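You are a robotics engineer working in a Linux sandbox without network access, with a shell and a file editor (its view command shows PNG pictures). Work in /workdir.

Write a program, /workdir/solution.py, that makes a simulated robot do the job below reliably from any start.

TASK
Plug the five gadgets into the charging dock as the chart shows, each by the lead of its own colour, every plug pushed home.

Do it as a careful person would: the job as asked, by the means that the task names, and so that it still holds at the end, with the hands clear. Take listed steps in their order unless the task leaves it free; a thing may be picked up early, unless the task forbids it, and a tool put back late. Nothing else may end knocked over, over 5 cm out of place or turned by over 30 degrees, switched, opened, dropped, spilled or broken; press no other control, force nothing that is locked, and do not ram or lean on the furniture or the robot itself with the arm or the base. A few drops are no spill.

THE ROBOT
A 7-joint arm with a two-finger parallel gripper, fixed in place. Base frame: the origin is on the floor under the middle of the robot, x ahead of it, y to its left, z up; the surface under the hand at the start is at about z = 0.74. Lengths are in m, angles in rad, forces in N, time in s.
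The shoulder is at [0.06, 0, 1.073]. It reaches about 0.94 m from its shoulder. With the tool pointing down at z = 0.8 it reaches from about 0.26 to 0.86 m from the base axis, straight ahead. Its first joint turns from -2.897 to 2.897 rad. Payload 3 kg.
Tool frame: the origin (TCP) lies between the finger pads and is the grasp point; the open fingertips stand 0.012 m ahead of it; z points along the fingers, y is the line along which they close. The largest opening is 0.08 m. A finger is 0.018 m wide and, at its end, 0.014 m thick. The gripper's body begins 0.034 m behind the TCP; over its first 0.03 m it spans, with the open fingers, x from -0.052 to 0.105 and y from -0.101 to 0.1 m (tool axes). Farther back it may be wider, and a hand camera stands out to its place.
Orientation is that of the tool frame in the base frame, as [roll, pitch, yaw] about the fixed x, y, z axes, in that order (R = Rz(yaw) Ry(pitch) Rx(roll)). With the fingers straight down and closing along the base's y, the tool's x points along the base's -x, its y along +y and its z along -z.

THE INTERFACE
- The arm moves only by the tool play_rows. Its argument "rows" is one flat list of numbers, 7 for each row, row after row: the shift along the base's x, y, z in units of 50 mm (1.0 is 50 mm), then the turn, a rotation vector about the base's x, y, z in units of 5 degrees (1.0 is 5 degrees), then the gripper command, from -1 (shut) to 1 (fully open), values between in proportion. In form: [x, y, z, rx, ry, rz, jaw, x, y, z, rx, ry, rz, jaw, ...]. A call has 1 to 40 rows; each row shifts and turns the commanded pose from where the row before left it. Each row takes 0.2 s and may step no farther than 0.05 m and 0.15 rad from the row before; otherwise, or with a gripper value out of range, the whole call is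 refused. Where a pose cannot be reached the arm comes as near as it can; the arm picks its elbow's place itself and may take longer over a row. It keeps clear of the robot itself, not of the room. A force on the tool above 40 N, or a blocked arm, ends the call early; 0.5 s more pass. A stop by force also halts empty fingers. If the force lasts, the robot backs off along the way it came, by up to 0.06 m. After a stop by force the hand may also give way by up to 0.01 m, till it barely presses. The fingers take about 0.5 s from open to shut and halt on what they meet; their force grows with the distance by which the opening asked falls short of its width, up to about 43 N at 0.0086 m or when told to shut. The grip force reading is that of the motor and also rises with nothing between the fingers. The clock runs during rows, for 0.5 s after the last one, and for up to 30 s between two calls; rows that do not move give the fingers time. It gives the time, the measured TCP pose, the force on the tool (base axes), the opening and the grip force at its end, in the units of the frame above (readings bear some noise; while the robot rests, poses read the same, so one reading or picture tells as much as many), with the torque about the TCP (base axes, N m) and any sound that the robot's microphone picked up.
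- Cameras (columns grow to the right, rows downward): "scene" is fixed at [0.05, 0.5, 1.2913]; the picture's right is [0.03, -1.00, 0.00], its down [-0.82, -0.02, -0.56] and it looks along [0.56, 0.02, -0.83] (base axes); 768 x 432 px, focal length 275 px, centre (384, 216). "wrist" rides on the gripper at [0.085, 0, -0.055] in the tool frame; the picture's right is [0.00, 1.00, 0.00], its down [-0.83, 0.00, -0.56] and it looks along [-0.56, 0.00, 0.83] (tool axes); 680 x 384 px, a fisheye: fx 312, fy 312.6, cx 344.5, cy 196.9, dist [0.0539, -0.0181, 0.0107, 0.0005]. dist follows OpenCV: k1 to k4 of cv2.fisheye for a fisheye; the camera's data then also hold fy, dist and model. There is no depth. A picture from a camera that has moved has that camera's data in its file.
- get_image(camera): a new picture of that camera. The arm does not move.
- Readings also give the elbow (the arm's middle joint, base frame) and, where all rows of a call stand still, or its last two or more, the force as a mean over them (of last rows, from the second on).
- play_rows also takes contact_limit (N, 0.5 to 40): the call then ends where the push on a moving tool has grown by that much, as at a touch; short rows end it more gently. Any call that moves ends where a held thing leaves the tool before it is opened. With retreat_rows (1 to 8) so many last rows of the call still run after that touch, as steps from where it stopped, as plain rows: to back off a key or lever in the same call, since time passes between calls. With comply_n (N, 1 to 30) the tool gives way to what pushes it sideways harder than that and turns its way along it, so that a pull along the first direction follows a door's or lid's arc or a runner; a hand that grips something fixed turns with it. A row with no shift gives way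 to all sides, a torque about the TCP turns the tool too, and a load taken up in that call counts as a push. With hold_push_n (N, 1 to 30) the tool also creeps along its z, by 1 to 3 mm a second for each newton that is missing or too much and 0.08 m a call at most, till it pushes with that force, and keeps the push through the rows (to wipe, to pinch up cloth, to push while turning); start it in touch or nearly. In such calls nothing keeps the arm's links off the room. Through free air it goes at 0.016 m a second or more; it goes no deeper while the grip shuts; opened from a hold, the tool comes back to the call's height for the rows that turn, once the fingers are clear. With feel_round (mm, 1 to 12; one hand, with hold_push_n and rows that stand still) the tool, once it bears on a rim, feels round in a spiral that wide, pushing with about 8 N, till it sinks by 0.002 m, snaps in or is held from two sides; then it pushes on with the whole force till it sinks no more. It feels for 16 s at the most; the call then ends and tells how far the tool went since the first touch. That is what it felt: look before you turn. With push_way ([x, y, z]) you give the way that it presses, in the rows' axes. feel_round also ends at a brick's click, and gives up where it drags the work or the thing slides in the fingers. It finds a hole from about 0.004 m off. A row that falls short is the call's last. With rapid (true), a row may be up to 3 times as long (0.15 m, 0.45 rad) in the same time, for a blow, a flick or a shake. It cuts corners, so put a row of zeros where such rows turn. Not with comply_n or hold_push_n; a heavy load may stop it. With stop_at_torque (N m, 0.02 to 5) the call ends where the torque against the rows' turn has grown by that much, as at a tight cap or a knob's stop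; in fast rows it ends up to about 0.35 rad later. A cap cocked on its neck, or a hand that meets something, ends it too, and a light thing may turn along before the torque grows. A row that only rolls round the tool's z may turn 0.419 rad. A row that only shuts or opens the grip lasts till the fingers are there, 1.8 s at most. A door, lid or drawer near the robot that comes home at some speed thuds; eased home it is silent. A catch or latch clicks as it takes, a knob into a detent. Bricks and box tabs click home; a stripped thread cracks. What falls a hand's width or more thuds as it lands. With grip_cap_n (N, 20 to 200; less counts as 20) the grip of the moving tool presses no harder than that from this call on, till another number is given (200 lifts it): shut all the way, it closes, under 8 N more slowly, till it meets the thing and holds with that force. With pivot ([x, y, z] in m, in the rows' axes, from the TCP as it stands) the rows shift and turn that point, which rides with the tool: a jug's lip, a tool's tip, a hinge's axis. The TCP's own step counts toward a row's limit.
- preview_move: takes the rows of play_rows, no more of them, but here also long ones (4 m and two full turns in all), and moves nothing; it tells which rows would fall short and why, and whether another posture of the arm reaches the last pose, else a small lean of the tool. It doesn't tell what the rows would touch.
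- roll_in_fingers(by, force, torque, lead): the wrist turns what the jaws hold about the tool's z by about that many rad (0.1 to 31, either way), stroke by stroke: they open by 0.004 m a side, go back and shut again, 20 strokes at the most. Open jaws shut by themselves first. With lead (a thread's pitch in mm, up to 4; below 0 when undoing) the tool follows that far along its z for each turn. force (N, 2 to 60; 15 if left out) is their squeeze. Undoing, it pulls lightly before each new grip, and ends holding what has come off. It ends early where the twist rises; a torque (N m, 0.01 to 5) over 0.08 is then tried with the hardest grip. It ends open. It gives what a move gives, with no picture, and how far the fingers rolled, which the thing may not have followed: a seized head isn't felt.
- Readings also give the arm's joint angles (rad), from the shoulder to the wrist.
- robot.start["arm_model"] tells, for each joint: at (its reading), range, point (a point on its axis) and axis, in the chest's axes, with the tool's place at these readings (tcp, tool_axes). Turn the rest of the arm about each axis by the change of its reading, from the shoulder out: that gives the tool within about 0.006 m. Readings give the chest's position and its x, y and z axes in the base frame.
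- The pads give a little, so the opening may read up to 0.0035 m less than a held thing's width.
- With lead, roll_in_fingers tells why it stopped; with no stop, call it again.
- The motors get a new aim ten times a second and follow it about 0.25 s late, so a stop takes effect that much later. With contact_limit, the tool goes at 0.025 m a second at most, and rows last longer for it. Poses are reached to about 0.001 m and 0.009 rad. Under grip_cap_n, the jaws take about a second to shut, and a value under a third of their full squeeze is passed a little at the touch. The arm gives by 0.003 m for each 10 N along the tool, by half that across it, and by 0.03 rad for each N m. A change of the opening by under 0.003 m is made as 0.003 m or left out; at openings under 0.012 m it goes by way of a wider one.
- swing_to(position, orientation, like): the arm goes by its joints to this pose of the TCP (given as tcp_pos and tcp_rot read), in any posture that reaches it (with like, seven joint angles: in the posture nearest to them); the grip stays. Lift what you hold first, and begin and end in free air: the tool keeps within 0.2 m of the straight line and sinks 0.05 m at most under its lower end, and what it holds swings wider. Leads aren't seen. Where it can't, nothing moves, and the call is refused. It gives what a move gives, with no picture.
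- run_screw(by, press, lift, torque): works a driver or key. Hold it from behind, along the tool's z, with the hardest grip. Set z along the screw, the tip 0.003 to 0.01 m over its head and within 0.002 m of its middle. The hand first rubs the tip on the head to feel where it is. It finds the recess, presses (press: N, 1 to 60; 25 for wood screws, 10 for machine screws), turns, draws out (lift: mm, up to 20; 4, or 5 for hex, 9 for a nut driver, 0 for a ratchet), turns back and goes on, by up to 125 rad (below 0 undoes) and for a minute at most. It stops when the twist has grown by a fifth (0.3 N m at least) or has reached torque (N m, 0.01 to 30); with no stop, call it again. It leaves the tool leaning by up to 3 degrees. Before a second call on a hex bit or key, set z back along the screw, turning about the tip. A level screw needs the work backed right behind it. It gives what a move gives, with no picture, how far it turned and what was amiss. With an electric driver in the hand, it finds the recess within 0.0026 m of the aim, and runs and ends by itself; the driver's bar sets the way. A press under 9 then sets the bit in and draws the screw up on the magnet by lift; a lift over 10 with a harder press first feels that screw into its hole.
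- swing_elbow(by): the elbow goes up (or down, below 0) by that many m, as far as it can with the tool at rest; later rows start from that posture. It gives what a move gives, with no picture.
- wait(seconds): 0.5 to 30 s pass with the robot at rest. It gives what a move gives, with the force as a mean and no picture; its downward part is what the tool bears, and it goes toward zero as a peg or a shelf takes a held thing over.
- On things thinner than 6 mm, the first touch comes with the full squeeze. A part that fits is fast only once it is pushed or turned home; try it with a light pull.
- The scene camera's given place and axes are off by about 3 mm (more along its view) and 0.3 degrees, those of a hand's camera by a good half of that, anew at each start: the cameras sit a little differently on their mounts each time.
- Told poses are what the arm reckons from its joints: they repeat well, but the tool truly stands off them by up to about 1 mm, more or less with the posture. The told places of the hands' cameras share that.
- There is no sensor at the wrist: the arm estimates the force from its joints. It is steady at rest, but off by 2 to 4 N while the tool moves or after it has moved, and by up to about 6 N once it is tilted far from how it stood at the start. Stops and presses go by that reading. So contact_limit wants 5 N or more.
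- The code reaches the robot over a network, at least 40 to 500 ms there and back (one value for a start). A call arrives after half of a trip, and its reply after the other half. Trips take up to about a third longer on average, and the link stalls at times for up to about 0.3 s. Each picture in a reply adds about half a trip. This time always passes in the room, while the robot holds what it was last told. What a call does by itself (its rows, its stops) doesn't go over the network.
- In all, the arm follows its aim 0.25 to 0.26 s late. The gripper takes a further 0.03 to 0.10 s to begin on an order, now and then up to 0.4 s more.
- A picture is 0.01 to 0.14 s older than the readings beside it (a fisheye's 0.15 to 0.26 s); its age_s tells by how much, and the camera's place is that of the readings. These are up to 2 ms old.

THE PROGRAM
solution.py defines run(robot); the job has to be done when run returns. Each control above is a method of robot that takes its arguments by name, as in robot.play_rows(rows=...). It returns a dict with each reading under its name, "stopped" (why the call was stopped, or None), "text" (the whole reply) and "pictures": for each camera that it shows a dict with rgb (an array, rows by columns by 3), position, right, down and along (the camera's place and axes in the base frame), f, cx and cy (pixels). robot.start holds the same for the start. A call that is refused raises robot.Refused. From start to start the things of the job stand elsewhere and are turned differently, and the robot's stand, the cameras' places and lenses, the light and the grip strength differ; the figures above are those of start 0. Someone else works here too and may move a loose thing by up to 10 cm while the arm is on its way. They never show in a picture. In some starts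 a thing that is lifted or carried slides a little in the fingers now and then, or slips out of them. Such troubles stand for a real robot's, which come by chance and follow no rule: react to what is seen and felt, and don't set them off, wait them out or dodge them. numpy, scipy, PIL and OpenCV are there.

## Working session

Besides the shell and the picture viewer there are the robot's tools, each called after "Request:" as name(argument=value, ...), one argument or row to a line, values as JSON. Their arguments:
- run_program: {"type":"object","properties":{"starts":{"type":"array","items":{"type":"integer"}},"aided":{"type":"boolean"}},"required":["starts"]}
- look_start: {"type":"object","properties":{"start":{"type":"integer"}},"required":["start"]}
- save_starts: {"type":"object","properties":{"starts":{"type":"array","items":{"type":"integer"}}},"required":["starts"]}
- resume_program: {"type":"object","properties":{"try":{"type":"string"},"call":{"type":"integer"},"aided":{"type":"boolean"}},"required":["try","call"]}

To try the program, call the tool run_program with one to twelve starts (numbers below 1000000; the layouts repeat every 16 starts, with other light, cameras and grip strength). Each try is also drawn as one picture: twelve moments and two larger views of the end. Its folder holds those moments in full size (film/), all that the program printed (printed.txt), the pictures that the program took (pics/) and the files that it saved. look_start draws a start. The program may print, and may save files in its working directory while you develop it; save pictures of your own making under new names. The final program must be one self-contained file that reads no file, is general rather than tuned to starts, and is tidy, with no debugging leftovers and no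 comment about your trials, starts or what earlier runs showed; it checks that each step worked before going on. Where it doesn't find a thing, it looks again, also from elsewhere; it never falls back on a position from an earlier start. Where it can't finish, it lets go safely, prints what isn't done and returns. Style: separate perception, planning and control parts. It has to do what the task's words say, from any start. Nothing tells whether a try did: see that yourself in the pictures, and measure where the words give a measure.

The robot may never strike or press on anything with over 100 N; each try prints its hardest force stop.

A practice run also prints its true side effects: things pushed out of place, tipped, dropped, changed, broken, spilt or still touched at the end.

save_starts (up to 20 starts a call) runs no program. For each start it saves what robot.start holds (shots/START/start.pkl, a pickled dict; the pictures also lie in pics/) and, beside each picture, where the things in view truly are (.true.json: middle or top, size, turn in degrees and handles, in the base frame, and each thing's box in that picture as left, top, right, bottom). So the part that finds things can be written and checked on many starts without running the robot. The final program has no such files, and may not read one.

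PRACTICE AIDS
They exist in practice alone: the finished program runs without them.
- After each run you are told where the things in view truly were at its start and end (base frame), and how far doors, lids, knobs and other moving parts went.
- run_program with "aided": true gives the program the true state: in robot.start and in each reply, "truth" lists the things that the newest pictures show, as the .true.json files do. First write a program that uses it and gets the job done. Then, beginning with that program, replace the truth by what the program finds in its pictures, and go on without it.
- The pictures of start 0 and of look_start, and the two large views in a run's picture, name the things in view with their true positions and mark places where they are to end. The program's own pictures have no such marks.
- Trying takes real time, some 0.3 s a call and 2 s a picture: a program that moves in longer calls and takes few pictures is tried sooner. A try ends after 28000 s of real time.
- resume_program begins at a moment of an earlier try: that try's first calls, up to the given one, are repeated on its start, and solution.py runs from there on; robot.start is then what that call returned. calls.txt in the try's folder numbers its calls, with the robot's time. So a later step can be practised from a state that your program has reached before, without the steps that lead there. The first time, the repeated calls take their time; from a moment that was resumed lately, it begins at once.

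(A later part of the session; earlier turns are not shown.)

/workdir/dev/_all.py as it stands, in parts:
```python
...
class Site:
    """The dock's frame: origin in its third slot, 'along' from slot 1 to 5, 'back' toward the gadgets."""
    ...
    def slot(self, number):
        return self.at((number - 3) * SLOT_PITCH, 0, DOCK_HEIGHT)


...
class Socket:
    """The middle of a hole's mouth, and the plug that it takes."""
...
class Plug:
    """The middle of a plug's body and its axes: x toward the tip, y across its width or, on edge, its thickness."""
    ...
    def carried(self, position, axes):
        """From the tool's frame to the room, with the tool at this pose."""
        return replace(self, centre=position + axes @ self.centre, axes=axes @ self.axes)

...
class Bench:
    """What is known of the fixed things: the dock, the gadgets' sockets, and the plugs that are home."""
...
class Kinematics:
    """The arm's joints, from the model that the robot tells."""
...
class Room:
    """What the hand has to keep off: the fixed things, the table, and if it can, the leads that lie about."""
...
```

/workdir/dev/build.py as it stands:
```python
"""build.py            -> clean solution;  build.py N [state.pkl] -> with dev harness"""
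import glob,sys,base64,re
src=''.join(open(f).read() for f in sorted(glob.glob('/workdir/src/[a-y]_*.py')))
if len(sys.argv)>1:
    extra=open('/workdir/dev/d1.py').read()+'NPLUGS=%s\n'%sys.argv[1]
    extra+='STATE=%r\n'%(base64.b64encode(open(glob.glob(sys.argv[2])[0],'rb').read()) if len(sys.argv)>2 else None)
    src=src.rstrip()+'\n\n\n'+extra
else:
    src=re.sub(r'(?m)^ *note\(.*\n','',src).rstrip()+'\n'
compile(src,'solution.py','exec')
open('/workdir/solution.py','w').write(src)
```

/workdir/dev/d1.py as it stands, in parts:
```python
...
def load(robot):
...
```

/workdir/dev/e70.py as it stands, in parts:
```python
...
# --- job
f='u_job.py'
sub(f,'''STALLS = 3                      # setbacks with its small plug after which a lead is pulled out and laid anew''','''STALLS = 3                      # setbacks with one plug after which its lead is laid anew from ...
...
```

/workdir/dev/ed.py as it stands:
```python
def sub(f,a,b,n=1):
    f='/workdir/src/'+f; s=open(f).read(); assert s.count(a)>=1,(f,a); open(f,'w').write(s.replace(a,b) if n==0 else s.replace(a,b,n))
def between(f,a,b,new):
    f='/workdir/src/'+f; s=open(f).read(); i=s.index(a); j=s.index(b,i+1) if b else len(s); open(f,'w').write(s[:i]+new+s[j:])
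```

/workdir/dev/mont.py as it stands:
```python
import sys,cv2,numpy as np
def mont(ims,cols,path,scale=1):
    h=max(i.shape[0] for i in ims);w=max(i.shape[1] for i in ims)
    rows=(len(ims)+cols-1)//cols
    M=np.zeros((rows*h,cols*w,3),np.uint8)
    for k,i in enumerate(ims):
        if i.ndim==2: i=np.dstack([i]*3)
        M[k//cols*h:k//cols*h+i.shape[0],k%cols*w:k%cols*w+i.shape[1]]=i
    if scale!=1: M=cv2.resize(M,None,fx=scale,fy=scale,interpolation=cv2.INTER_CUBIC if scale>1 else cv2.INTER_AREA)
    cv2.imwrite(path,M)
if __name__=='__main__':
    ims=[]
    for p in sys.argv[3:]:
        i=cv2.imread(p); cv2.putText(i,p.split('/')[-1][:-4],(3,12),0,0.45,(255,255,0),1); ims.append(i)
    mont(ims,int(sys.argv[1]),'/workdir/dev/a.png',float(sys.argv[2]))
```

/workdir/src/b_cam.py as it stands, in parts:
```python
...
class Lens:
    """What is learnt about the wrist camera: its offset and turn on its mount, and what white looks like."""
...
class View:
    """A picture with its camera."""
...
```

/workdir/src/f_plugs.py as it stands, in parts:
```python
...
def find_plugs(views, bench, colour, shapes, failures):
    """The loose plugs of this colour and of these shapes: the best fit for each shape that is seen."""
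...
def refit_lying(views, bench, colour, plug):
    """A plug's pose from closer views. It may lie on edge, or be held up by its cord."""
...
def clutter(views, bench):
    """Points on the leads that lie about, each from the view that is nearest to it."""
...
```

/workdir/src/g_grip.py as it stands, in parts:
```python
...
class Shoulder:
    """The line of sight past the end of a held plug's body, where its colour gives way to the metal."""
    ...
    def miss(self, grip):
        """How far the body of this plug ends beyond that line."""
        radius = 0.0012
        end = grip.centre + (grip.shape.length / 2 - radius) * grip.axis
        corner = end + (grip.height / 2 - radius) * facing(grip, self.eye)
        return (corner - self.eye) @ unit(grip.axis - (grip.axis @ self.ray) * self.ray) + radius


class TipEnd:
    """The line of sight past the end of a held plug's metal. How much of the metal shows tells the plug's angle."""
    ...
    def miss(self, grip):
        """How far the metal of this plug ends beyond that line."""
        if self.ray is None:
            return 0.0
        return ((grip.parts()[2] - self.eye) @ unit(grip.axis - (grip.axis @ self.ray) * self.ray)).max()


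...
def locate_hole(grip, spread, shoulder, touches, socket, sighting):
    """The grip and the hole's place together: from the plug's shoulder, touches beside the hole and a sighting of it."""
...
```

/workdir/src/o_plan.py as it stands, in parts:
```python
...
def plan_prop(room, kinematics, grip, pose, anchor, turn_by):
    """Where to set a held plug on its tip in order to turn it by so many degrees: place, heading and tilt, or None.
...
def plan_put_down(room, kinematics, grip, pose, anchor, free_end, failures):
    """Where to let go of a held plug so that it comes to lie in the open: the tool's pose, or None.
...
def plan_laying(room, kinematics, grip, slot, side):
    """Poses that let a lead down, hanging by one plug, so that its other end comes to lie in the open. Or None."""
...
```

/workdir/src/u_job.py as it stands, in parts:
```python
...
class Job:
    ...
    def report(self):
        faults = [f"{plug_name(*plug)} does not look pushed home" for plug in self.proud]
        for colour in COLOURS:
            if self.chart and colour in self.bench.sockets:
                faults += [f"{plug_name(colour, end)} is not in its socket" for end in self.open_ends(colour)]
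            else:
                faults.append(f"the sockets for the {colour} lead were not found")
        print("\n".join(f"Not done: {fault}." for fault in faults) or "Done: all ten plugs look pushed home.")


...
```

```bash
cd /workdir/dev; python3 - <<'E'
from ed import *
sub('u_job.py','"Done: all ten plugs look pushed home."','"Done: every plug is in its socket."')
E
python3 build.py; cat lib.py | head -40; python3 - <<'E'
import ast,builtins,symtable
s=open('/workdir/solution.py').read()
top=symtable.symtable(s,'s','exec'); g={x.get_name() for x in top.get_symbols() if x.is_assigned() or x.is_imported() or x.is_namespace()}
def walk(t):
    for x in t.get_symbols():
        if x.is_global() and x.is_referenced() and x.get_name() not in g and not hasattr(builtins,x.get_name()): print('undefined',x.get_name(),t.get_name())
    for c in t.get_children(): walk(c)
walk(top); print('checked')
E
```

```text
import sys,glob,json,pickle,cv2,numpy as np,os
from mont import mont
np.set_printoptions(precision=4,suppress=True,linewidth=200)
_src=''.join(open(f).read() for f in sorted(glob.glob('/workdir/src/[a-y]_*.py')))
open('/workdir/dev/_all.py','w').write(_src)
from _all import *
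def loadv(path,lens=None):
    p=json.load(open(path[:-4]+'.json')); p['rgb']=cv2.imread(path)[...,::-1].copy(); return View(p,lens)
def pics(run,cam='wrist'): return sorted(glob.glob(glob.glob(f'/workdir/runs/{run}*')[0]+f'/pics/*_{cam}.png'),key=lambda p:int(p.split('/')[-1].split('_')[0]))
PAL={'red':(0,0,255),'green':(0,255,0),'blue':(255,60,0),'pink':(255,100,255),'yellow':(0,255,255)}
def colmap(v):
    o=np.repeat((v.light*60)[...,None],3,2)
    for k,c in PAL.items(): m=v.colour(k)[...,None]; o=o*(1-m)+m*np.array(c)
    return o.clip(0,255).astype(np.uint8)
def bright(v): return np.ascontiguousarray((v.rgb/v.lens.white*230).clip(0,255).astype(np.uint8)[...,::-1])
def draw(im,v,plug,col=(255,255,255),k=1):
    for part in plug.parts():
        h=cv2.convexHull((v.project(part)*k*16+(k-1)*8).astype(np.int32)); cv2.polylines(im,[h],True,col,1,cv2.LINE_AA,4)
def crop(v,plug,size=0.07,out=220,im=None,plugs=None):
    c=v.project(plug.centre); s=size/2*v.focal[0]/np.linalg.norm(plug.centre-v.place); k=out/2/s
    M=np.array([[k,0,out/2-k*c[0]],[0,k,out/2-k*c[1]]]); o=cv2.warpAffine(bright(v) if im is None else im,M,(out,out),flags=cv2.INTER_CUBIC)
    for pl in ([plug] if plugs is None else plugs):
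      for part in pl.parts():
        h=cv2.convexHull(((v.project(part)*k+M[:,2])*16).astype(np.int32)); cv2.polylines(o,[h],True,(255,255,255),1,cv2.LINE_AA,4)
    return o
def name(s): return 'W' if s==WIDE else 'r' if s==SMALL_ROUND else 's'
def cal(r):
    o,y,m,w=pickle.load(open(glob.glob(f'/workdir/runs/{r}')[0]+'/cal.pkl','rb'))[:4]; return Site(o,y),Lens(m,w)
DOCKS={0:(0.473,0.501,-45),1:(0.367,0.535,-45),2:(0.402,0.57,-45),3:(0.474,0.571,-45),7:(0.508,0.465,-45),9:(0.508,0.536,-45),10:(0.367,0.466,-45),13:(0.472,0.361,-45),15:(0.638,-0.08,-90)}
def fake(k):
    x,y,a=DOCKS[k]; site=Site(np.array([x,y,0.7736]),np.radians(a))
    b=Bench(site,{c:Socket(site.at(d,0.079,h),SMALL_ROUND if c=='red' else SMALL_FLAT) for c,d,h in zip(COLOURS,[-.156,-.078,0,.078,.156],[.1126,.0926,.1078,.1057,.1197])})
    return b,Kinematics(pickle.load(open(f'/workdir/shots/{k}/start.pkl','rb')))
def fakegrip(shape,a,edge=False):
    ax=np.array([np.sin(np.radians(a)),0,np.cos(np.radians(a))]); y=np.array([0,-1.,0])
    return Plug(shape,np.array([-0.0068,0,0.0096])+HOLD_BEHIND*ax,np.column_stack([ax,y,np.cross(ax,y)]),edge)
import re
def rpics(run):
    d=glob.glob(f'/workdir/runs/{run}*')[0]
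    f=sorted(glob.glob(d+'/pics/*.png'),key=lambda p:int(p.split('/')[-1].split('_')[0]))
checked
```

```bash
cd /workdir/dev; cat > eq.py <<'E'
import glob,types,json,cv2,pickle,numpy as np,sys
def mod(d,n):
    m=types.ModuleType(n); sys.modules[n]=m; m.note=lambda *a:None
    exec(''.join(open(f).read() for f in sorted(glob.glob(d+'/[a-y]_*.py'))),m.__dict__); return m
out=[]
for m in (mod('src_old7','o'),mod('../src','n')):
    st=pickle.load(open('/workdir/runs/055_start68/state493.pkl','rb'))
    lens=m.Lens(st['mount'],st['white']); site=m.Site(st['origin'],st['yaw'])
    bench=m.Bench(site,{c:m.Socket(p,m.SMALL_ROUND if r else m.SMALL_FLAT) for c,(p,r) in st['sockets'].items()},[m.Socket(p,m.WIDE if w else m.SMALL_ROUND if r else m.SMALL_FLAT) for p,w,r in st['seated']])
    fs=sorted(glob.glob('/workdir/runs/055_start68/pics/*_wrist.png'))
    def lv(path):
        p=json.load(open(path[:-4]+'.json')); p['rgb']=cv2.imread(path)[...,::-1].copy(); return m.View(p,lens)
    v=lv(fs[-2]); axes=v.told_axes.T@st['camera'][1]; pose=(v.told_place-axes@st['camera'][0],axes)
    a=np.radians(27); ax=np.array([np.sin(a),0,np.cos(a)]); y=np.array([0,-1.,0])
    g=m.Plug(m.WIDE,np.array([-0.0074,-0.0007,0.0099])+m.HOLD_BEHIND*ax,np.column_stack([ax,y,np.cross(ax,y)]))
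    sh=m.Shoulder(v,pose,'red',g,0.011); te=m.TipEnd(v,pose,g)
    K=m.Kinematics.__new__(m.Kinematics); K.__dict__.update(st['model'])
    views=[lv(f) for f in fs[-6:-4]]
    room=m.Room(bench,m.clutter(views,bench))
    r=[sh.miss(g),te.miss(g),len(room.loose)]
    for anc in (None,site.slot(2)):
        p=m.plan_prop(room,K,g,pose,anc,-17); r+=[np.round(np.r_[p[0],p[1],p[2]],5).tolist()]
        p=m.plan_put_down(room,K,g,pose,anc,None,2); r+=[np.round(p[0],5).tolist()]
    r+=[np.round(m.plan_laying(room,K,g,site.slot(2),0.05)[1][0],5).tolist()]
    pl=m.find_plugs(views,bench,'red',[m.WIDE,m.SMALL_ROUND],0); r+=[[np.round(m.refit_lying(views[:1],bench,'red',p).centre,5).tolist() for p in pl.values()]]
    r+=[np.round(m.locate_hole(g,m.JUST_FELT,sh,[pose],m.Socket(g.carried(*pose).tip,m.WIDE),None)[1],6).tolist()]
    print(r); out.append(r)
E
python3 eq.py
```

```text
[np.float64(1.5524825589237432e-06), np.float64(-8.463827356879105e-05), 2103, [0.16293, 0.61397, 0.73999, 0.7067, -0.70752, 0.0, -11.0], [0.17019, 0.54911, 0.76959], [0.16293, 0.61397, 0.73999, 0.7067, -0.70752, 0.0, -11.0], [0.17021, 0.57739, 0.76959], [0.2595, 0.30719, 1.04021], [[0.22761, 0.64185, 0.74429], [0.26005, 0.66848, 0.74499]], [0.175662, 0.600981, 0.750909]]
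[np.float64(1.5524825589237432e-06), np.float64(-8.463827356879105e-05), 2103, [0.16293, 0.61397, 0.73999, 0.7067, -0.70752, 0.0, -11.0], [0.17019, 0.54911, 0.76959], [0.16293, 0.61397, 0.73999, 0.7067, -0.70752, 0.0, -11.0], [0.17021, 0.57739, 0.76959], [0.2595, 0.30719, 1.04021], [[0.22761, 0.64185, 0.74429], [0.26005, 0.66848, 0.74499]], [0.175662, 0.600981, 0.750909]]
```

Request:
run_program(
  starts=[81,83,84,86,89,90,91,92,93,95],
)

```text
start 81: the program ran to its end; ended at 1246 s after 703 calls; force stops 0; side effects: none; picture: runs/056_start81/film.png
truly, at the start (base frame, m): red lead middle [0.186, 0.747, 0.742]; wide red plug middle [0.228, 0.639, 0.744], turned 38.0 degrees; small red plug middle [0.263, 0.661, 0.745], turned -67.0 degrees; green lead middle [0.431, 0.282, 0.742]; wide green plug middle [0.339, 0.352, 0.744], turned -104.0 degrees; small green plug middle [0.371, 0.379, 0.744], turned 130.0 degrees; blue lead middle [0.108, 0.561, 0.742]; wide blue plug middle [0.192, 0.481, 0.744], turned 50.0 degrees; small blue plug middle [0.213, 0.517, 0.744], turned -34.0 degrees; pink lead middle [0.074, 0.668, 0.742]; wide pink plug middle [0.155, 0.586, 0.744], turned 48.0 degrees; small pink plug middle [0.178, 0.621, 0.744], turned -36.0 degrees; yellow lead middle [0.532, 0.332, 0.742]; wide yellow plug middle [0.45, 0.413, 0.744], turned 35.0 degrees; small yellow plug middle [0.486, 0.436, 0.744], turned 117.0 degrees
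truly, at the end (base frame, m): red lead middle [0.357, 0.631, 0.848]; wide red plug middle [0.343, 0.561, 0.785], turned 45.0 degrees; small red plug middle [0.313, 0.703, 0.864], turned 135.0 degrees; green lead middle [0.354, 0.598, 0.823]; wide green plug middle [0.319, 0.585, 0.785], turned 45.0 degrees; small green plug middle [0.366, 0.648, 0.846], turned -136.0 degrees; blue lead middle [0.401, 0.616, 0.847]; wide blue plug middle [0.367, 0.537, 0.785], turned 45.0 degrees; small blue plug middle [0.423, 0.593, 0.861], turned 45.0 degrees; pink lead middle [0.438, 0.556, 0.833]; wide pink plug middle [0.415, 0.488, 0.785], turned 47.0 degrees; small pink plug middle [0.479, 0.536, 0.859], turned -135.0 degrees; yellow lead middle [0.487, 0.489, 0.829]; wide yellow plug middle [0.391, 0.513, 0.786], turned 45.0 degrees; small yellow plug middle [0.533, 0.482, 0.873], turned -135.0 degrees; pocket radio middle [0.313, 0.702, 0.8], turned -45.0 degrees
Starting anew with the green lead: the plug has been turned too far to be pushed.
Put in: the wide blue plug.
Put in: the small blue plug.
Put in: the wide pink plug.
Put in: the small pink plug.
Put in: the wide green plug.
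Put in: the small green plug.
Put in: the wide red plug.
Put in: the small red plug.
Put in: the wide yellow plug.
Put in: the small yellow plug.
Done: every plug is in its socket.

start 83: the program ran to its end; ended at 1870 s after 928 calls; force stops 0; side effects: none; picture: runs/056_start83/film.png
truly, at the start (base frame, m): red lead middle [0.26, 0.772, 0.743]; wide red plug middle [0.338, 0.696, 0.745], turned 150.0 degrees; small red plug middle [0.365, 0.714, 0.745], turned -17.0 degrees; green lead middle [0.583, 0.291, 0.742]; wide green plug middle [0.488, 0.358, 0.744], turned 161.0 degrees; small green plug middle [0.519, 0.386, 0.744], turned 101.0 degrees; blue lead middle [0.213, 0.603, 0.742]; wide blue plug middle [0.284, 0.512, 0.744], turned 42.0 degrees; small blue plug middle [0.311, 0.544, 0.744], turned -42.0 degrees; pink lead middle [0.258, 0.699, 0.743]; wide pink plug middle [0.314, 0.591, 0.744], turned -14.0 degrees; small pink plug middle [0.339, 0.627, 0.744], turned -75.0 degrees; yellow lead middle [0.514, 0.407, 0.742]; wide yellow plug middle [0.41, 0.452, 0.744], turned 155.0 degrees; small yellow plug middle [0.451, 0.462, 0.744], turned 86.0 degrees; music player middle [0.529, 0.628, 0.798], turned -45.0 degrees
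truly, at the end (base frame, m): red lead middle [0.444, 0.686, 0.858]; wide red plug middle [0.449, 0.596, 0.785], turned 46.0 degrees; small red plug middle [0.419, 0.739, 0.865], turned -135.0 degrees; green lead middle [0.499, 0.661, 0.849]; wide green plug middle [0.425, 0.621, 0.786], turned 45.0 degrees; small green plug middle [0.473, 0.683, 0.846], turned 48.0 degrees; blue lead middle [0.467, 0.63, 0.836]; wide blue plug middle [0.473, 0.572, 0.785], turned 46.0 degrees; small blue plug middle [0.529, 0.628, 0.861], turned -132.0 degrees; pink lead middle [0.571, 0.56, 0.826]; wide pink plug middle [0.521, 0.524, 0.785], turned 46.0 degrees; small pink plug middle [0.585, 0.573, 0.859], turned 45.0 degrees; yellow lead middle [0.581, 0.588, 0.879]; wide yellow plug middle [0.497, 0.548, 0.785], turned 44.0 degrees; small yellow plug middle [0.639, 0.517, 0.873], turned 44.0 degrees; pocket torch middle [0.639, 0.517, 0.804], turned -45.0 degrees
Put in: the wide green plug.
Put in: the small green plug.
Put in: the wide blue plug.
Starting anew with the blue lead: the plug is not held squarely by its rear end.
Starting anew with the blue lead: the plug has been turned too far to be pushed.
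Starting anew with the blue lead: the plug has been turned too far to be pushed.
Laying the blue lead anew.
Starting anew with the blue lead: the plug is not held squarely by its rear end.
Put in: the small blue plug.
Put in: the wide yellow plug.
Put in: the small yellow plug.
Put in: the wide pink plug.
Put in: the small pink plug.
Put in: the wide red plug.
Put in: the small red plug.
Done: every plug is in its socket.

start 84: the program ran to its end; ended at 1350 s after 664 calls; force stops 0; side effects: none; picture: runs/056_start84/film.png
truly, at the start (base frame, m): red lead middle [0.171, 0.742, 0.742]; wide red plug middle [0.228, 0.641, 0.744], turned 46.0 degrees; small red plug middle [0.26, 0.668, 0.745], turned -59.0 degrees; green lead middle [0.426, 0.286, 0.742]; wide green plug middle [0.317, 0.326, 0.744], turned -45.0 degrees; small green plug middle [0.339, 0.362, 0.744], turned 152.0 degrees; blue lead middle [0.009, 0.631, 0.743]; wide blue plug middle [0.087, 0.544, 0.744], turned -56.0 degrees; small blue plug middle [0.111, 0.579, 0.744], turned 143.0 degrees; pink lead middle [0.13, 0.564, 0.742]; wide pink plug middle [0.22, 0.491, 0.744], turned -25.0 degrees; small pink plug middle [0.239, 0.528, 0.744], turned -28.0 degrees; yellow lead middle [0.505, 0.304, 0.742]; wide yellow plug middle [0.405, 0.362, 0.744], turned 152.0 degrees; small yellow plug middle [0.433, 0.393, 0.744], turned 130.0 degrees; pocket radio middle [0.313, 0.703, 0.8], turned -45.0 degrees
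truly, at the end (base frame, m): red lead middle [0.351, 0.625, 0.843]; wide red plug middle [0.343, 0.561, 0.785], turned 45.0 degrees; small red plug middle [0.313, 0.703, 0.864], turned -135.0 degrees; green lead middle [0.392, 0.598, 0.832]; wide green plug middle [0.318, 0.585, 0.786], turned 45.0 degrees; small green plug middle [0.367, 0.648, 0.846], turned 44.0 degrees; blue lead middle [0.417, 0.553, 0.825]; wide blue plug middle [0.367, 0.537, 0.785], turned 45.0 degrees; small blue plug middle [0.425, 0.595, 0.861], turned -135.0 degrees; pink lead middle [0.46, 0.535, 0.851]; wide pink plug middle [0.415, 0.489, 0.785], turned 46.0 degrees; small pink plug middle [0.478, 0.538, 0.859], turned -136.0 degrees; yellow lead middle [0.468, 0.508, 0.826]; wide yellow plug middle [0.391, 0.513, 0.786], turned 44.0 degrees; small yellow plug middle [0.533, 0.483, 0.873], turned 47.0 degrees; pocket radio middle [0.312, 0.703, 0.8], turned -45.0 degrees
Put in: the wide green plug.
Put in: the small green plug.
Starting anew with the blue lead: the fingers missed the plug.
Put in: the wide yellow plug.
Put in: the small yellow plug.
Put in: the wide red plug.
Put in: the small red plug.
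Put in: the wide blue plug.
Put in: the small blue plug.
Put in: the wide pink plug.
Put in: the small pink plug.
Done: every plug is in its socket.

start 86: the program ran to its end; ended at 2631 s after 1423 calls; force stops 1, the hardest at 44 N; side effects: none; picture: runs/056_start86/film.png
truly, at the start (base frame, m): red lead middle [0.196, 0.59, 0.742]; wide red plug middle [0.247, 0.486, 0.744], turned 43.0 degrees; small red plug middle [0.281, 0.511, 0.745], turned -62.0 degrees; green lead middle [0.453, 0.196, 0.742]; wide green plug middle [0.414, 0.305, 0.744], turned 12.0 degrees; small green plug middle [0.455, 0.31, 0.744], turned 83.0 degrees; blue lead middle [0.042, 0.702, 0.743]; wide blue plug middle [0.091, 0.603, 0.745], turned 130.0 degrees; small blue plug middle [0.116, 0.611, 0.744], turned -62.0 degrees; pink lead middle [0.089, 0.594, 0.742]; wide pink plug middle [0.145, 0.493, 0.744], turned 6.0 degrees; small pink plug middle [0.177, 0.52, 0.744], turned -31.0 degrees; yellow lead middle [0.437, 0.362, 0.742]; wide yellow plug middle [0.323, 0.393, 0.744], turned 143.0 degrees; small yellow plug middle [0.348, 0.427, 0.744], turned 141.0 degrees; music player middle [0.423, 0.592, 0.798], turned -45.0 degrees
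truly, at the end (base frame, m): red lead middle [0.358, 0.63, 0.833]; wide red plug middle [0.343, 0.561, 0.785], turned 45.0 degrees; small red plug middle [0.313, 0.703, 0.864], turned -135.0 degrees; green lead middle [0.387, 0.65, 0.833]; wide green plug middle [0.319, 0.585, 0.785], turned 44.0 degrees; small green plug middle [0.367, 0.648, 0.846], turned -135.0 degrees; blue lead middle [0.436, 0.565, 0.859]; wide blue plug middle [0.367, 0.536, 0.785], turned 46.0 degrees; small blue plug middle [0.423, 0.593, 0.861], turned 45.0 degrees; pink lead middle [0.468, 0.506, 0.841]; wide pink plug middle [0.415, 0.489, 0.785], turned 43.0 degrees; small pink plug middle [0.478, 0.537, 0.859], turned -136.0 degrees; yellow lead middle [0.489, 0.5, 0.829]; wide yellow plug middle [0.391, 0.512, 0.785], turned 46.0 degrees; small yellow plug middle [0.534, 0.482, 0.873], turned 48.0 degrees; pocket torch middle [0.534, 0.482, 0.804], turned -45.0 degrees
Put in: the wide green plug.
Starting anew with the green lead: the plug has been turned too far to be pushed.
Starting anew with the green lead: the plug has been turned too far to be pushed.
Starting anew with the green lead: the plug is not held squarely by its rear end.
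Laying the green lead anew.
Starting anew with the green lead: nothing was touched.
Put in: the small green plug.
Put in: the wide red plug.
Put in: the small red plug.
Put in: the wide yellow plug.
Put in: the small yellow plug.
Put in: the wide pink plug.
Put in: the small pink plug.
Put in: the wide blue plug.
Starting anew with the blue lead: the plug would not turn in the fingers.
Starting anew with the blue lead: the plug has been turned too far to be pushed.
Starting anew with the blue lead: the plug had to be tipped onto a face first.
Laying the blue lead anew.
Starting anew with the blue lead: the fingers did not get round the seated plug.
Starting anew with the blue lead: the plug would not turn in the fingers.
Starting anew with the blue lead: nothing was touched.
Laying the blue lead anew.
Starting anew with the blue lead: the fingers did not get round the seated plug.
Starting anew with the blue lead: nothing was touched.
Starting anew with the blue lead: the plug has been turned too far to be pushed.
Laying the blue lead anew.
Put in: the small blue plug.
Done: every plug is in its socket.

start 89: the program ran to its end; ended at 1601 s after 902 calls; force stops 1, the hardest at 40 N; side effects: none; picture: runs/056_start89/film.png
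truly, at the start (base frame, m): red lead middle [0.299, 0.721, 0.742]; wide red plug middle [0.373, 0.631, 0.744], turned 132.0 degrees; small red plug middle [0.399, 0.663, 0.745], turned -44.0 degrees; green lead middle [0.54, 0.349, 0.743]; wide green plug middle [0.432, 0.376, 0.744], turned -58.0 degrees; small green plug middle [0.444, 0.416, 0.744], turned 165.0 degrees; blue lead middle [0.14, 0.629, 0.742]; wide blue plug middle [0.236, 0.565, 0.744], turned 46.0 degrees; small blue plug middle [0.251, 0.604, 0.744], turned -9.0 degrees; pink lead middle [0.325, 0.606, 0.742]; wide pink plug middle [0.362, 0.497, 0.744], turned 47.0 degrees; small pink plug middle [0.398, 0.518, 0.744], turned -62.0 degrees; yellow lead middle [0.631, 0.288, 0.742]; wide yellow plug middle [0.534, 0.35, 0.744], turned 107.0 degrees; small yellow plug middle [0.563, 0.38, 0.744], turned 131.0 degrees; pocket radio middle [0.454, 0.703, 0.8], turned -45.0 degrees
truly, at the end (base frame, m): red lead middle [0.491, 0.633, 0.847]; wide red plug middle [0.484, 0.561, 0.785], turned 44.0 degrees; small red plug middle [0.454, 0.703, 0.864], turned 135.0 degrees; green lead middle [0.534, 0.624, 0.848]; wide green plug middle [0.46, 0.585, 0.785], turned 45.0 degrees; small green plug middle [0.509, 0.648, 0.846], turned 46.0 degrees; blue lead middle [0.544, 0.6, 0.859]; wide blue plug middle [0.509, 0.537, 0.785], turned 45.0 degrees; small blue plug middle [0.564, 0.592, 0.861], turned -133.0 degrees; pink lead middle [0.583, 0.542, 0.835]; wide pink plug middle [0.556, 0.489, 0.785], turned 46.0 degrees; small pink plug middle [0.619, 0.537, 0.859], turned -134.0 degrees; yellow lead middle [0.602, 0.464, 0.844]; wide yellow plug middle [0.532, 0.513, 0.785], turned 43.0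 degrees; small yellow plug middle [0.675, 0.483, 0.873], turned -135.0 degrees; hand warmer middle [0.619, 0.538, 0.797], turned -45.0 degrees
Put in: the wide green plug.
Put in: the small green plug.
Put in: the wide blue plug.
Starting anew with the blue lead: the fingers did not get down to the table.
Put in: the small blue plug.
Put in: the wide pink plug.
Starting anew with the pink lead: the plug is no longer where it was.
Starting anew with the pink lead: the plug is not seen in the fingers.
Starting anew with the pink lead: the plug had to be tipped onto a face first.
Laying the pink lead anew.
Put in: the small pink plug.
Put in: the wide yellow plug.
Starting anew with the yellow lead: the plug has been turned too far to be pushed.
Put in: the small yellow plug.
Put in: the wide red plug.
Put in: the small red plug.
Done: every plug is in its socket.

start 90: the program ran to its end; ended at 1286 s after 663 calls; force stops 0; side effects: none; picture: runs/056_start90/film.png
truly, at the start (base frame, m): red lead middle [0.222, 0.541, 0.744]; wide red plug middle [0.223, 0.428, 0.744], turned -73.0 degrees; small red plug middle [0.25, 0.46, 0.745], turned 0.0 degrees; green lead middle [0.352, 0.223, 0.742]; wide green plug middle [0.276, 0.311, 0.744], turned -114.0 degrees; small green plug middle [0.312, 0.331, 0.744], turned 119.0 degrees; blue lead middle [0.073, 0.571, 0.742]; wide blue plug middle [0.114, 0.463, 0.744], turned 0.0 degrees; small blue plug middle [0.149, 0.486, 0.744], turned -58.0 degrees; pink lead middle [0.114, 0.632, 0.742]; wide pink plug middle [0.173, 0.532, 0.744], turned 10.0 degrees; small pink plug middle [0.204, 0.561, 0.744], turned -166.0 degrees; yellow lead middle [0.484, 0.257, 0.742]; wide yellow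 plug middle [0.371, 0.281, 0.744], turned 68.0 degrees; small yellow plug middle [0.388, 0.32, 0.744], turned 150.0 degrees; pocket radio middle [0.313, 0.632, 0.8], turned -45.0 degrees
truly, at the end (base frame, m): red lead middle [0.38, 0.575, 0.876]; wide red plug middle [0.343, 0.49, 0.785], turned 45.0 degrees; small red plug middle [0.312, 0.632, 0.864], turned 44.0 degrees; green lead middle [0.359, 0.596, 0.831]; wide green plug middle [0.319, 0.514, 0.785], turned 45.0 degrees; small green plug middle [0.368, 0.577, 0.846], turned 45.0 degrees; blue lead middle [0.403, 0.505, 0.826]; wide blue plug middle [0.367, 0.466, 0.785], turned 45.0 degrees; small blue plug middle [0.423, 0.521, 0.861], turned -135.0 degrees; pink lead middle [0.444, 0.474, 0.828]; wide pink plug middle [0.415, 0.418, 0.785], turned 46.0 degrees; small pink plug middle [0.478, 0.466, 0.859], turned -135.0 degrees; yellow lead middle [0.459, 0.437, 0.851]; wide yellow plug middle [0.391, 0.442, 0.785], turned 45.0 degrees; small yellow plug middle [0.533, 0.411, 0.873], turned -135.0 degrees; pocket radio middle [0.312, 0.632, 0.8], turned -45.0 degrees
Put in: the wide green plug.
Put in: the small green plug.
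Put in: the wide pink plug.
Put in: the small pink plug.
Put in: the wide blue plug.
Put in: the small blue plug.
Put in: the wide red plug.
Put in: the small red plug.
Put in: the wide yellow plug.
Starting anew with the yellow lead: the plug has been turned too far to be pushed.
Put in: the small yellow plug.
Done: every plug is in its socket.

start 91: the program ran to its end; ended at 2210 s after 1238 calls; force stops 0; side effects: none; picture: runs/056_start91/film.png
truly, at the start (base frame, m): red lead middle [0.135, 0.594, 0.742]; wide red plug middle [0.223, 0.518, 0.744], turned 24.0 degrees; small red plug middle [0.245, 0.554, 0.745], turned -44.0 degrees; green lead middle [0.397, 0.381, 0.744]; wide green plug middle [0.287, 0.408, 0.744], turned 142.0 degrees; small green plug middle [0.301, 0.447, 0.744], turned 148.0 degrees; blue lead middle [-0.011, 0.639, 0.743]; wide blue plug middle [0.084, 0.566, 0.744], turned 23.0 degrees; small blue plug middle [0.101, 0.622, 0.744], turned 161.0 degrees; pink lead middle [0.106, 0.665, 0.745]; wide pink plug middle [0.168, 0.565, 0.745], turned 136.0 degrees; small pink plug middle [0.207, 0.607, 0.744], turned -84.0 degrees; yellow lead middle [0.406, 0.243, 0.742]; wide yellow plug middle [0.358, 0.348, 0.744], turned 33.0 degrees; small yellow plug middle [0.399, 0.357, 0.744], turned 123.0 degrees; music player middle [0.423, 0.592, 0.798], turned -45.0 degrees
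truly, at the end (base frame, m): red lead middle [0.139, 0.587, 0.742]; wide red plug middle [0.23, 0.513, 0.744], turned -17.0 degrees; small red plug middle [0.233, 0.531, 0.745], turned -103.0 degrees; green lead middle [0.339, 0.621, 0.86]; wide green plug middle [0.319, 0.585, 0.785], turned 45.0 degrees; small green plug middle [0.367, 0.649, 0.846], turned 45.0 degrees; blue lead middle [0.386, 0.589, 0.83]; wide blue plug middle [0.367, 0.537, 0.785], turned 46.0 degrees; small blue plug middle [0.423, 0.593, 0.861], turned 45.0 degrees; pink lead middle [0.444, 0.558, 0.853]; wide pink plug middle [0.415, 0.489, 0.785], turned 45.0 degrees; small pink plug middle [0.478, 0.537, 0.859], turned 45.0 degrees; yellow lead middle [0.449, 0.51, 0.833]; wide yellow plug middle [0.391, 0.513, 0.785], turned 44.0 degrees; small yellow plug middle [0.533, 0.482, 0.873], turned 47.0 degrees; pocket torch middle [0.533, 0.482, 0.804], turned -45.0 degrees
Put in: the wide green plug.
Starting anew with the green lead: the plug has been turned too far to be pushed.
Starting anew with the green lead: the plug would not turn in the fingers.
Starting anew with the green lead: the fingers missed the plug.
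Laying the green lead anew.
Starting anew with the green lead: the plug is not square between the fingers.
Put in: the wide yellow plug.
Put in: the small yellow plug.
Put in: the wide pink plug.
Put in: the small pink plug.
Put in: the wide blue plug.
Put in: the small blue plug.
Starting anew with the green lead: the hand did not get over the plug.
Laying the red lead anew.
Put in: the wide green plug.
Laying the red lead anew.
Starting anew with the red lead: the plug is no longer where it was.
Starting anew with the red lead: the plug had to be tipped onto a face first.
Starting anew with the red lead: the plug had to be tipped onto a face first.
Starting anew with the green lead: nothing was touched.
Starting anew with the green lead: nothing was touched.
Put in: the small green plug.
Laying the red lead anew.
Starting anew with the red lead: the fingers missed the plug.
Starting anew with the red lead: the plug had to be tipped onto a face first.
Starting anew with the red lead: the plug had to be tipped onto a face first.
Laying the red lead anew.
Starting anew with the red lead: the fingers missed the plug.
Starting anew with the red lead: the plug had to be tipped onto a face first.
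Starting anew with the red lead: the plug had to be tipped onto a face first.
Laying the red lead anew.
Starting anew with the red lead: the fingers missed the plug.
Starting anew with the red lead: the plug had to be tipped onto a face first.
Not done: the wide red plug is not in its socket.
Not done: the small red plug is not in its socket.

start 92: the program ran to its end; ended at 1161 s after 662 calls; force stops 0; side effects: none; picture: runs/056_start92/film.png
truly, at the start (base frame, m): red lead middle [0.287, 0.643, 0.743]; wide red plug middle [0.322, 0.533, 0.744], turned 0.0 degrees; small red plug middle [0.358, 0.555, 0.745], turned -96.0 degrees; green lead middle [0.479, 0.351, 0.742]; wide green plug middle [0.404, 0.44, 0.744], turned -116.0 degrees; small green plug middle [0.441, 0.459, 0.744], turned 118.0 degrees; blue lead middle [0.159, 0.638, 0.742]; wide blue plug middle [0.231, 0.548, 0.744], turned 42.0 degrees; small blue plug middle [0.258, 0.58, 0.744], turned -42.0 degrees; pink lead middle [0.262, 0.735, 0.742]; wide pink plug middle [0.279, 0.621, 0.744], turned -26.0 degrees; small pink plug middle [0.318, 0.636, 0.744], turned -71.0 degrees; yellow lead middle [0.595, 0.346, 0.742]; wide yellow plug middle [0.505, 0.419, 0.744], turned 41.0 degrees; small yellow plug middle [0.538, 0.445, 0.744], turned 123.0 degrees; pocket torch middle [0.639, 0.518, 0.804], turned -45.0 degrees
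truly, at the end (base frame, m): red lead middle [0.458, 0.67, 0.842]; wide red plug middle [0.449, 0.596, 0.785], turned 45.0 degrees; small red plug middle [0.419, 0.738, 0.864], turned 135.0 degrees; green lead middle [0.474, 0.7, 0.828]; wide green plug middle [0.425, 0.621, 0.785], turned 45.0 degrees; small green plug middle [0.473, 0.683, 0.846], turned 45.0 degrees; blue lead middle [0.51, 0.613, 0.828]; wide blue plug middle [0.473, 0.572, 0.785], turned 46.0 degrees; small blue plug middle [0.529, 0.628, 0.861], turned -133.0 degrees; pink lead middle [0.548, 0.579, 0.841]; wide pink plug middle [0.521, 0.524, 0.786], turned 45.0 degrees; small pink plug middle [0.584, 0.573, 0.859], turned -135.0 degrees; yellow lead middle [0.593, 0.533, 0.83]; wide yellow plug middle [0.497, 0.548, 0.785], turned 45.0 degrees; small yellow plug middle [0.639, 0.517, 0.873], turned 45.0 degrees; pocket radio middle [0.419, 0.738, 0.8], turned -45.0 degrees
Put in: the wide green plug.
Put in: the small green plug.
Put in: the wide blue plug.
Put in: the small blue plug.
Put in: the wide red plug.
Put in: the small red plug.
Put in: the wide yellow plug.
Put in: the small yellow plug.
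Put in: the wide pink plug.
Put in: the small pink plug.
Done: every plug is in its socket.

start 93: the program ran to its end; ended at 2488 s after 1367 calls; force stops 2, the hardest at 40 N; side effects: dock lead green a on the floor; dock lead green b on the floor; dock lead pink a on the floor; dock lead pink b on the floor; dock lead yellow a on the floor; dock lead yellow b on the floor; picture: runs/056_start93/film.png
truly, at the start (base frame, m): red lead middle [0.224, 0.364, 0.742]; wide red plug middle [0.329, 0.315, 0.744], turned 41.0 degrees; small red plug middle [0.339, 0.356, 0.745], turned -20.0 degrees; green lead middle [0.571, 0.177, 0.742]; wide green plug middle [0.455, 0.173, 0.744], turned 176.0 degrees; small green plug middle [0.463, 0.214, 0.744], turned 173.0 degrees; blue lead middle [0.153, 0.525, 0.742]; wide blue plug middle [0.225, 0.433, 0.744], turned 69.0 degrees; small blue plug middle [0.251, 0.466, 0.744], turned -34.0 degrees; pink lead middle [0.218, 0.489, 0.743]; wide pink plug middle [0.28, 0.389, 0.744], turned -84.0 degrees; small pink plug middle [0.306, 0.421, 0.744], turned -56.0 degrees; yellow lead middle [0.697, 0.168, 0.743]; wide yellow plug middle [0.591, 0.215, 0.745], turned -34.0 degrees; small yellow plug middle [0.615, 0.249, 0.744], turned 154.0 degrees
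truly, at the end (base frame, m): red lead middle [0.442, 0.465, 0.829]; wide red plug middle [0.449, 0.384, 0.785], turned 46.0 degrees; small red plug middle [0.418, 0.526, 0.864], turned 45.0 degrees; blue lead middle [0.513, 0.407, 0.841]; wide blue plug middle [0.473, 0.36, 0.785], turned 46.0 degrees; small blue plug middle [0.529, 0.416, 0.861], turned -135.0 degrees; pocket radio middle [0.418, 0.526, 0.8], turned -45.0 degrees; pocket speaker middle [0.474, 0.471, 0.79], turned -45.0 degrees; music player middle [0.529, 0.416, 0.798], turned -45.0 degrees; hand warmer middle [0.584, 0.361, 0.797], turned -45.0 degrees; pocket torch middle [0.639, 0.305, 0.804], turned -45.0 degrees; wiring chart middle [0.629, 0.659, 0.873], turned -50.0 degrees
 fingers did not get down to the table.
Starting anew with the green lead: the plug has moved too far in the fingers.
Starting anew with the green lead: the fingers missed the plug.
Starting anew with the green lead: the hand has no room at the socket.
Starting anew with the pink lead: the plug had to be tipped onto a face first.
Laying the green lead anew.
Starting anew with the green lead: the plug is no longer where it was.
Laying the yellow lead anew.
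Starting anew with the yellow lead: the hand has no room round the plug or its cord.
Starting anew with the green lead: the hand has no room at the socket.
Starting anew with the green lead: the plug had to be tipped onto a face first.
Laying the yellow lead anew.
Starting anew with the yellow lead: the hand has no room round the plug or its cord.
Laying the yellow lead anew.
Starting anew with the yellow lead: the hand has no room round the plug or its cord.
Laying the pink lead anew.
Laying the yellow lead anew.
Starting anew with the yellow lead: the hand has no room round the plug or its cord.
Laying the green lead anew.
Starting anew with the green lead: the hand did not get over the plug.
Starting anew with the green lead: the hand has no room at the socket.
Laying the pink lead anew.
Laying the pink lead anew.
Laying the yellow lead anew.
Starting anew with the yellow lead: the hand has no room round the plug or its cord.
Starting anew with the green lead: the hand has no room at the socket.
Laying the pink lead anew.
Laying the pink lead anew.
Laying the yellow lead anew.
Starting anew with the yellow lead: the hand has no room round the plug or its cord.
Laying the green lead anew.
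Starting anew with the green lead: the fingers did not get down to the table.
Starting anew with the green lead: the plug had to be tipped onto a face first.
Laying the pink lead anew.
Starting anew with the green lead: the plug had to be tipped onto a face first.
Laying the pink lead anew.
Laying the yellow lead anew.
Starting anew with the yellow lead: the hand has no room round the plug or its cord.
Laying the pink lead anew.
Laying the pink lead anew.
Laying the green lead anew.
Laying the pink lead anew.
Not done: the wide green plug is not in its socket.
Not done: the small green plug is not in its socket.
Not done: the wide pink plug is not in its socket.
Not done: the small pink plug is not in its socket.
Not done: the wide yellow plug is not in its socket.
Not done: the small yellow plug is not in its socket.

start 95: the program ran to its end; ended at 1303 s after 620 calls; force stops 0; side effects: none; picture: runs/056_start95/film.png
truly, at the start (base frame, m): red lead middle [0.57, 0.089, 0.743]; wide red plug middle [0.519, -0.006, 0.744], turned -108.0 degrees; small red plug middle [0.555, 0.016, 0.745], turned -2.0 degrees; green lead middle [0.507, -0.275, 0.742]; wide green plug middle [0.469, -0.166, 0.744], turned -93.0 degrees; small green plug middle [0.511, -0.16, 0.744], turned 101.0 degrees; blue lead middle [0.474, 0.212, 0.742]; wide blue plug middle [0.447, 0.099, 0.744], turned -10.0 degrees; small blue plug middle [0.489, 0.098, 0.744], turned -94.0 degrees; pink lead middle [0.557, 0.229, 0.742]; wide pink plug middle [0.527, 0.117, 0.744], turned -42.0 degrees; small pink plug middle [0.569, 0.115, 0.744], turned -76.0 degrees; yellow lead middle [0.569, -0.339, 0.742]; wide yellow plug middle [0.558, -0.224, 0.744],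 turned -43.0 degrees; small yellow plug middle [0.6, -0.228, 0.744], turned 77.0 degrees; pocket radio middle [0.718, 0.076, 0.8], turned -90.0 degrees
truly, at the end (base frame, m): red lead middle [0.725, -0.01, 0.874]; wide red plug middle [0.639, -0.046, 0.785], turned 0.0 degrees; small red plug middle [0.719, 0.076, 0.865], turned 0.0 degrees; green lead middle [0.731, 0.006, 0.828]; wide green plug middle [0.639, -0.012, 0.785], turned 0.0 degrees; small green plug middle [0.717, -0.002, 0.846], turned 0.0 degrees; blue lead middle [0.695, -0.079, 0.826]; wide blue plug middle [0.639, -0.08, 0.785], turned 1.0 degrees; small blue plug middle [0.718, -0.08, 0.861], turned -179.0 degrees; pink lead middle [0.707, -0.126, 0.83]; wide pink plug middle [0.639, -0.148, 0.785], turned 2.0 degrees; small pink plug middle [0.718, -0.158, 0.859], turned -180.0 degrees; yellow lead middle [0.699, -0.189, 0.831]; wide yellow plug middle [0.639, -0.114, 0.785], turned 0.0 degrees; small yellow plug middle [0.718, -0.236, 0.873], turned 1.0 degrees; pocket radio middle [0.718, 0.076, 0.8], turned -90.0 degrees
Put in: the wide green plug.
Put in: the small green plug.
Put in: the wide pink plug.
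Put in: the small pink plug.
Put in: the wide blue plug.
Put in: the small blue plug.
Put in: the wide red plug.
Put in: the small red plug.
Put in: the wide yellow plug.
Put in: the small yellow plug.
Done: every plug is in its socket.
```

```bash
cd /workdir; cp solution.py dev/solution_056.py; cp -r src dev/src_old8; cat runs/056_start93/printed.txt | head -40; ls runs/056_start93/pics | wc -l; ls runs/056_start93/film; cat dev/last.py; sed -n 40,80p dev/lib.py
```

```text
Put in: the wide red plug.
Put in: the small red plug.
Starting anew with the pink lead: the plug has been turned too far to be pushed.
Put in: the wide blue plug.
Put in: the small blue plug.
Starting anew with the pink lead: the plug did not go into the hole.
Starting anew with the pink lead: the plug had to be tipped onto a face first.
Starting anew with the yellow lead: the plug is not seen in the fingers.
Laying the pink lead anew.
Starting anew with the pink lead: the hand has no room round the plug or its cord.
Starting anew with the yellow lead: the plug is not seen in the fingers.
Starting anew with the yellow lead: the fingers did not get down to the table.
Starting anew with the green lead: the plug has moved too far in the fingers.
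Starting anew with the green lead: the fingers missed the plug.
Starting anew with the green lead: the hand has no room at the socket.
Starting anew with the pink lead: the plug had to be tipped onto a face first.
Laying the green lead anew.
Starting anew with the green lead: the plug is no longer where it was.
Laying the yellow lead anew.
Starting anew with the yellow lead: the hand has no room round the plug or its cord.
Starting anew with the green lead: the hand has no room at the socket.
Starting anew with the green lead: the plug had to be tipped onto a face first.
Laying the yellow lead anew.
Starting anew with the yellow lead: the hand has no room round the plug or its cord.
Laying the yellow lead anew.
Starting anew with the yellow lead: the hand has no room round the plug or its cord.
Laying the pink lead anew.
Laying the yellow lead anew.
Starting anew with the yellow lead: the hand has no room round the plug or its cord.
Laying the green lead anew.
Starting anew with the green lead: the hand did not get over the plug.
Starting anew with the green lead: the hand has no room at the socket.
Laying the pink lead anew.
Laying the pink lead anew.
Laying the yellow lead anew.
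Starting anew with the yellow lead: the hand has no room round the plug or its cord.
Starting anew with the green lead: the hand has no room at the socket.
Laying the pink lead anew.
Laying the pink lead anew.
Laying the yellow lead anew.
478
00_0s.png
01_60s.png
02_120s.png
03_233s.png
04_365s.png
05_566s.png
06_817s.png
07_1017s.png
08_1254s.png
09_1645s.png
10_2042s.png
11_2488s.png
"""last.py RUN COLS p1 p2 ...  (p = running number of get_image in the log, negative from the end)"""
import cv2,glob,numpy as np,sys
from mont import mont
run,cols,idx=sys.argv[1],int(sys.argv[2]),[int(v) for v in sys.argv[3:]]
d=glob.glob(f'/workdir/runs/{run}*')[0]
f=sorted(glob.glob(d+'/pics/*.png'),key=lambda p:int(p.split('/')[-1].split('_')[0]))
f=[p for p in f if int(p.split('/')[-1].split('_')[0])>0]
ims=[]
for k in idx:
    p=f[k] if k<0 else f[k-1]
    i=cv2.imread(p)
    if 'scene' in p: i=cv2.resize(i[90:320,200:608],(680,384),interpolation=cv2.INTER_CUBIC)
    i=np.clip(i*min(2.5,110/i.mean()),0,255).astype(np.uint8); cv2.putText(i,'p%d'%k,(5,20),0,0.6,(0,255,255),1); ims.append(i)
mont(ims,cols,'/workdir/dev/a.png')
    f=sorted(glob.glob(d+'/pics/*.png'),key=lambda p:int(p.split('/')[-1].split('_')[0]))
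    return [None]+[p for p in f if int(p.split('/')[-1].split('_')[0])>0]
def state(run,k=-1):
    f=sorted(glob.glob(f'/workdir/runs/{run}*/state*.pkl'),key=lambda p:int(p.split('state')[-1][:-4]))
    st=pickle.load(open(f[k] if k<0 else [p for p in f if int(p.split('state')[-1][:-4])<=k][-1],'rb'))
    b=Bench(Site(st['origin'],st['yaw']),{c:Socket(p,SMALL_ROUND if r else SMALL_FLAT) for c,(p,r) in st['sockets'].items()},[Socket(p,WIDE if w else SMALL_ROUND if r else SMALL_FLAT) for p,w,r in st['seated']])
    kin=Kinematics.__new__(Kinematics); kin.__dict__.update(st['model'])
    return st,b,Lens(st['mount'],st['white']),kin
def toolpose(v,st):
    c0,c1=st['camera']; axes=v.told_axes.T@c1; return v.told_place-axes@c0,axes
def mkgrip(kind,a,hold):
    shape={'W':WIDE,'s':SMALL_FLAT,'r':SMALL_ROUND}[kind[0]]
    ax=np.array([np.sin(np.radians(a)),0,np.cos(np.radians(a))]); y=np.array([0,-1.,0])
    return Plug(shape,np.array(hold)/1000+HOLD_BEHIND*ax,np.column_stack([ax,y,np.cross(ax,y)]),kind.endswith('E'))
def events(run,what):
    col=None
    for l in open(glob.glob(f'/workdir/runs/{run}*')[0]+'/log.txt'):
        if m:=re.search(r'next (\w+)',l): col=m[1]
        if m:=re.match(r'\[(\d+) t\d+ p(\d+)\] (%s) (\w+) a=([-\d.]+) yaw=\S+ hold\[(.*?)\]'%what,l):
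            yield int(m[1]),int(m[2]),m[3],col,mkgrip(m[4],float(m[5]),[float(x) for x in m[6].split()])
```

View /workdir/runs/056_start93/film.png

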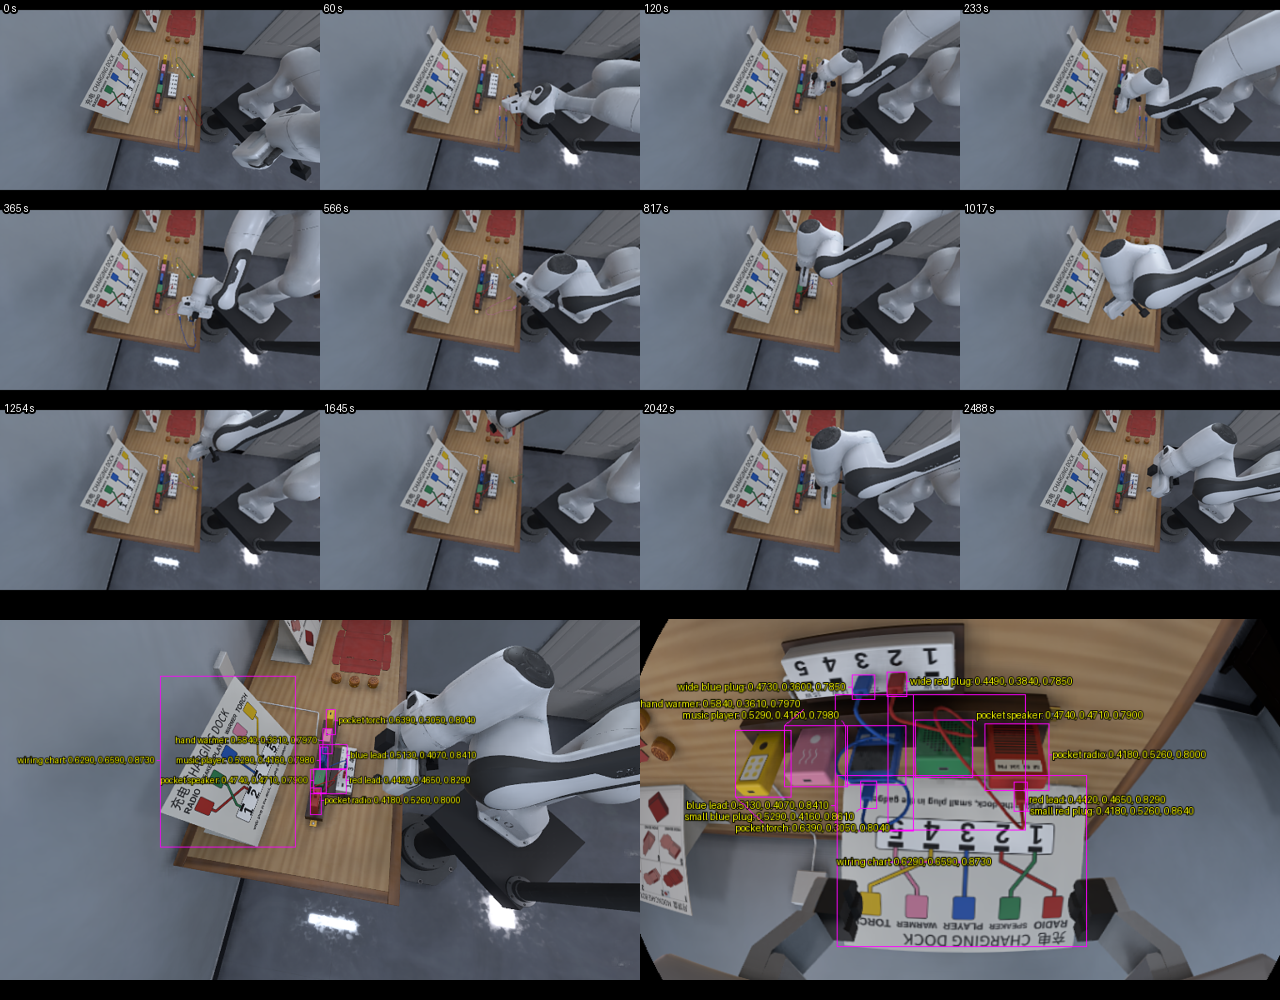

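```bash
cd /workdir; cmp solution.py runs/056_start95/solution.py && echo "same as tested"; grep -n -E "open\(|pickle|truth|note\(|DEV" solution.py; grep -c "Starting anew" runs/056_start*/printed.txt; grep -l -i "slipped" runs/056_start*/printed.txt; cd dev; python3 last.py 056_start91 2 -6 -5 -4 -3
```

```text
same as tested
runs/056_start81/printed.txt:1
runs/056_start83/printed.txt:4
runs/056_start84/printed.txt:1
runs/056_start86/printed.txt:13
runs/056_start89/printed.txt:5
runs/056_start90/printed.txt:1
runs/056_start91/printed.txt:18
runs/056_start92/printed.txt:0
runs/056_start93/printed.txt:27
runs/056_start95/printed.txt:0
```

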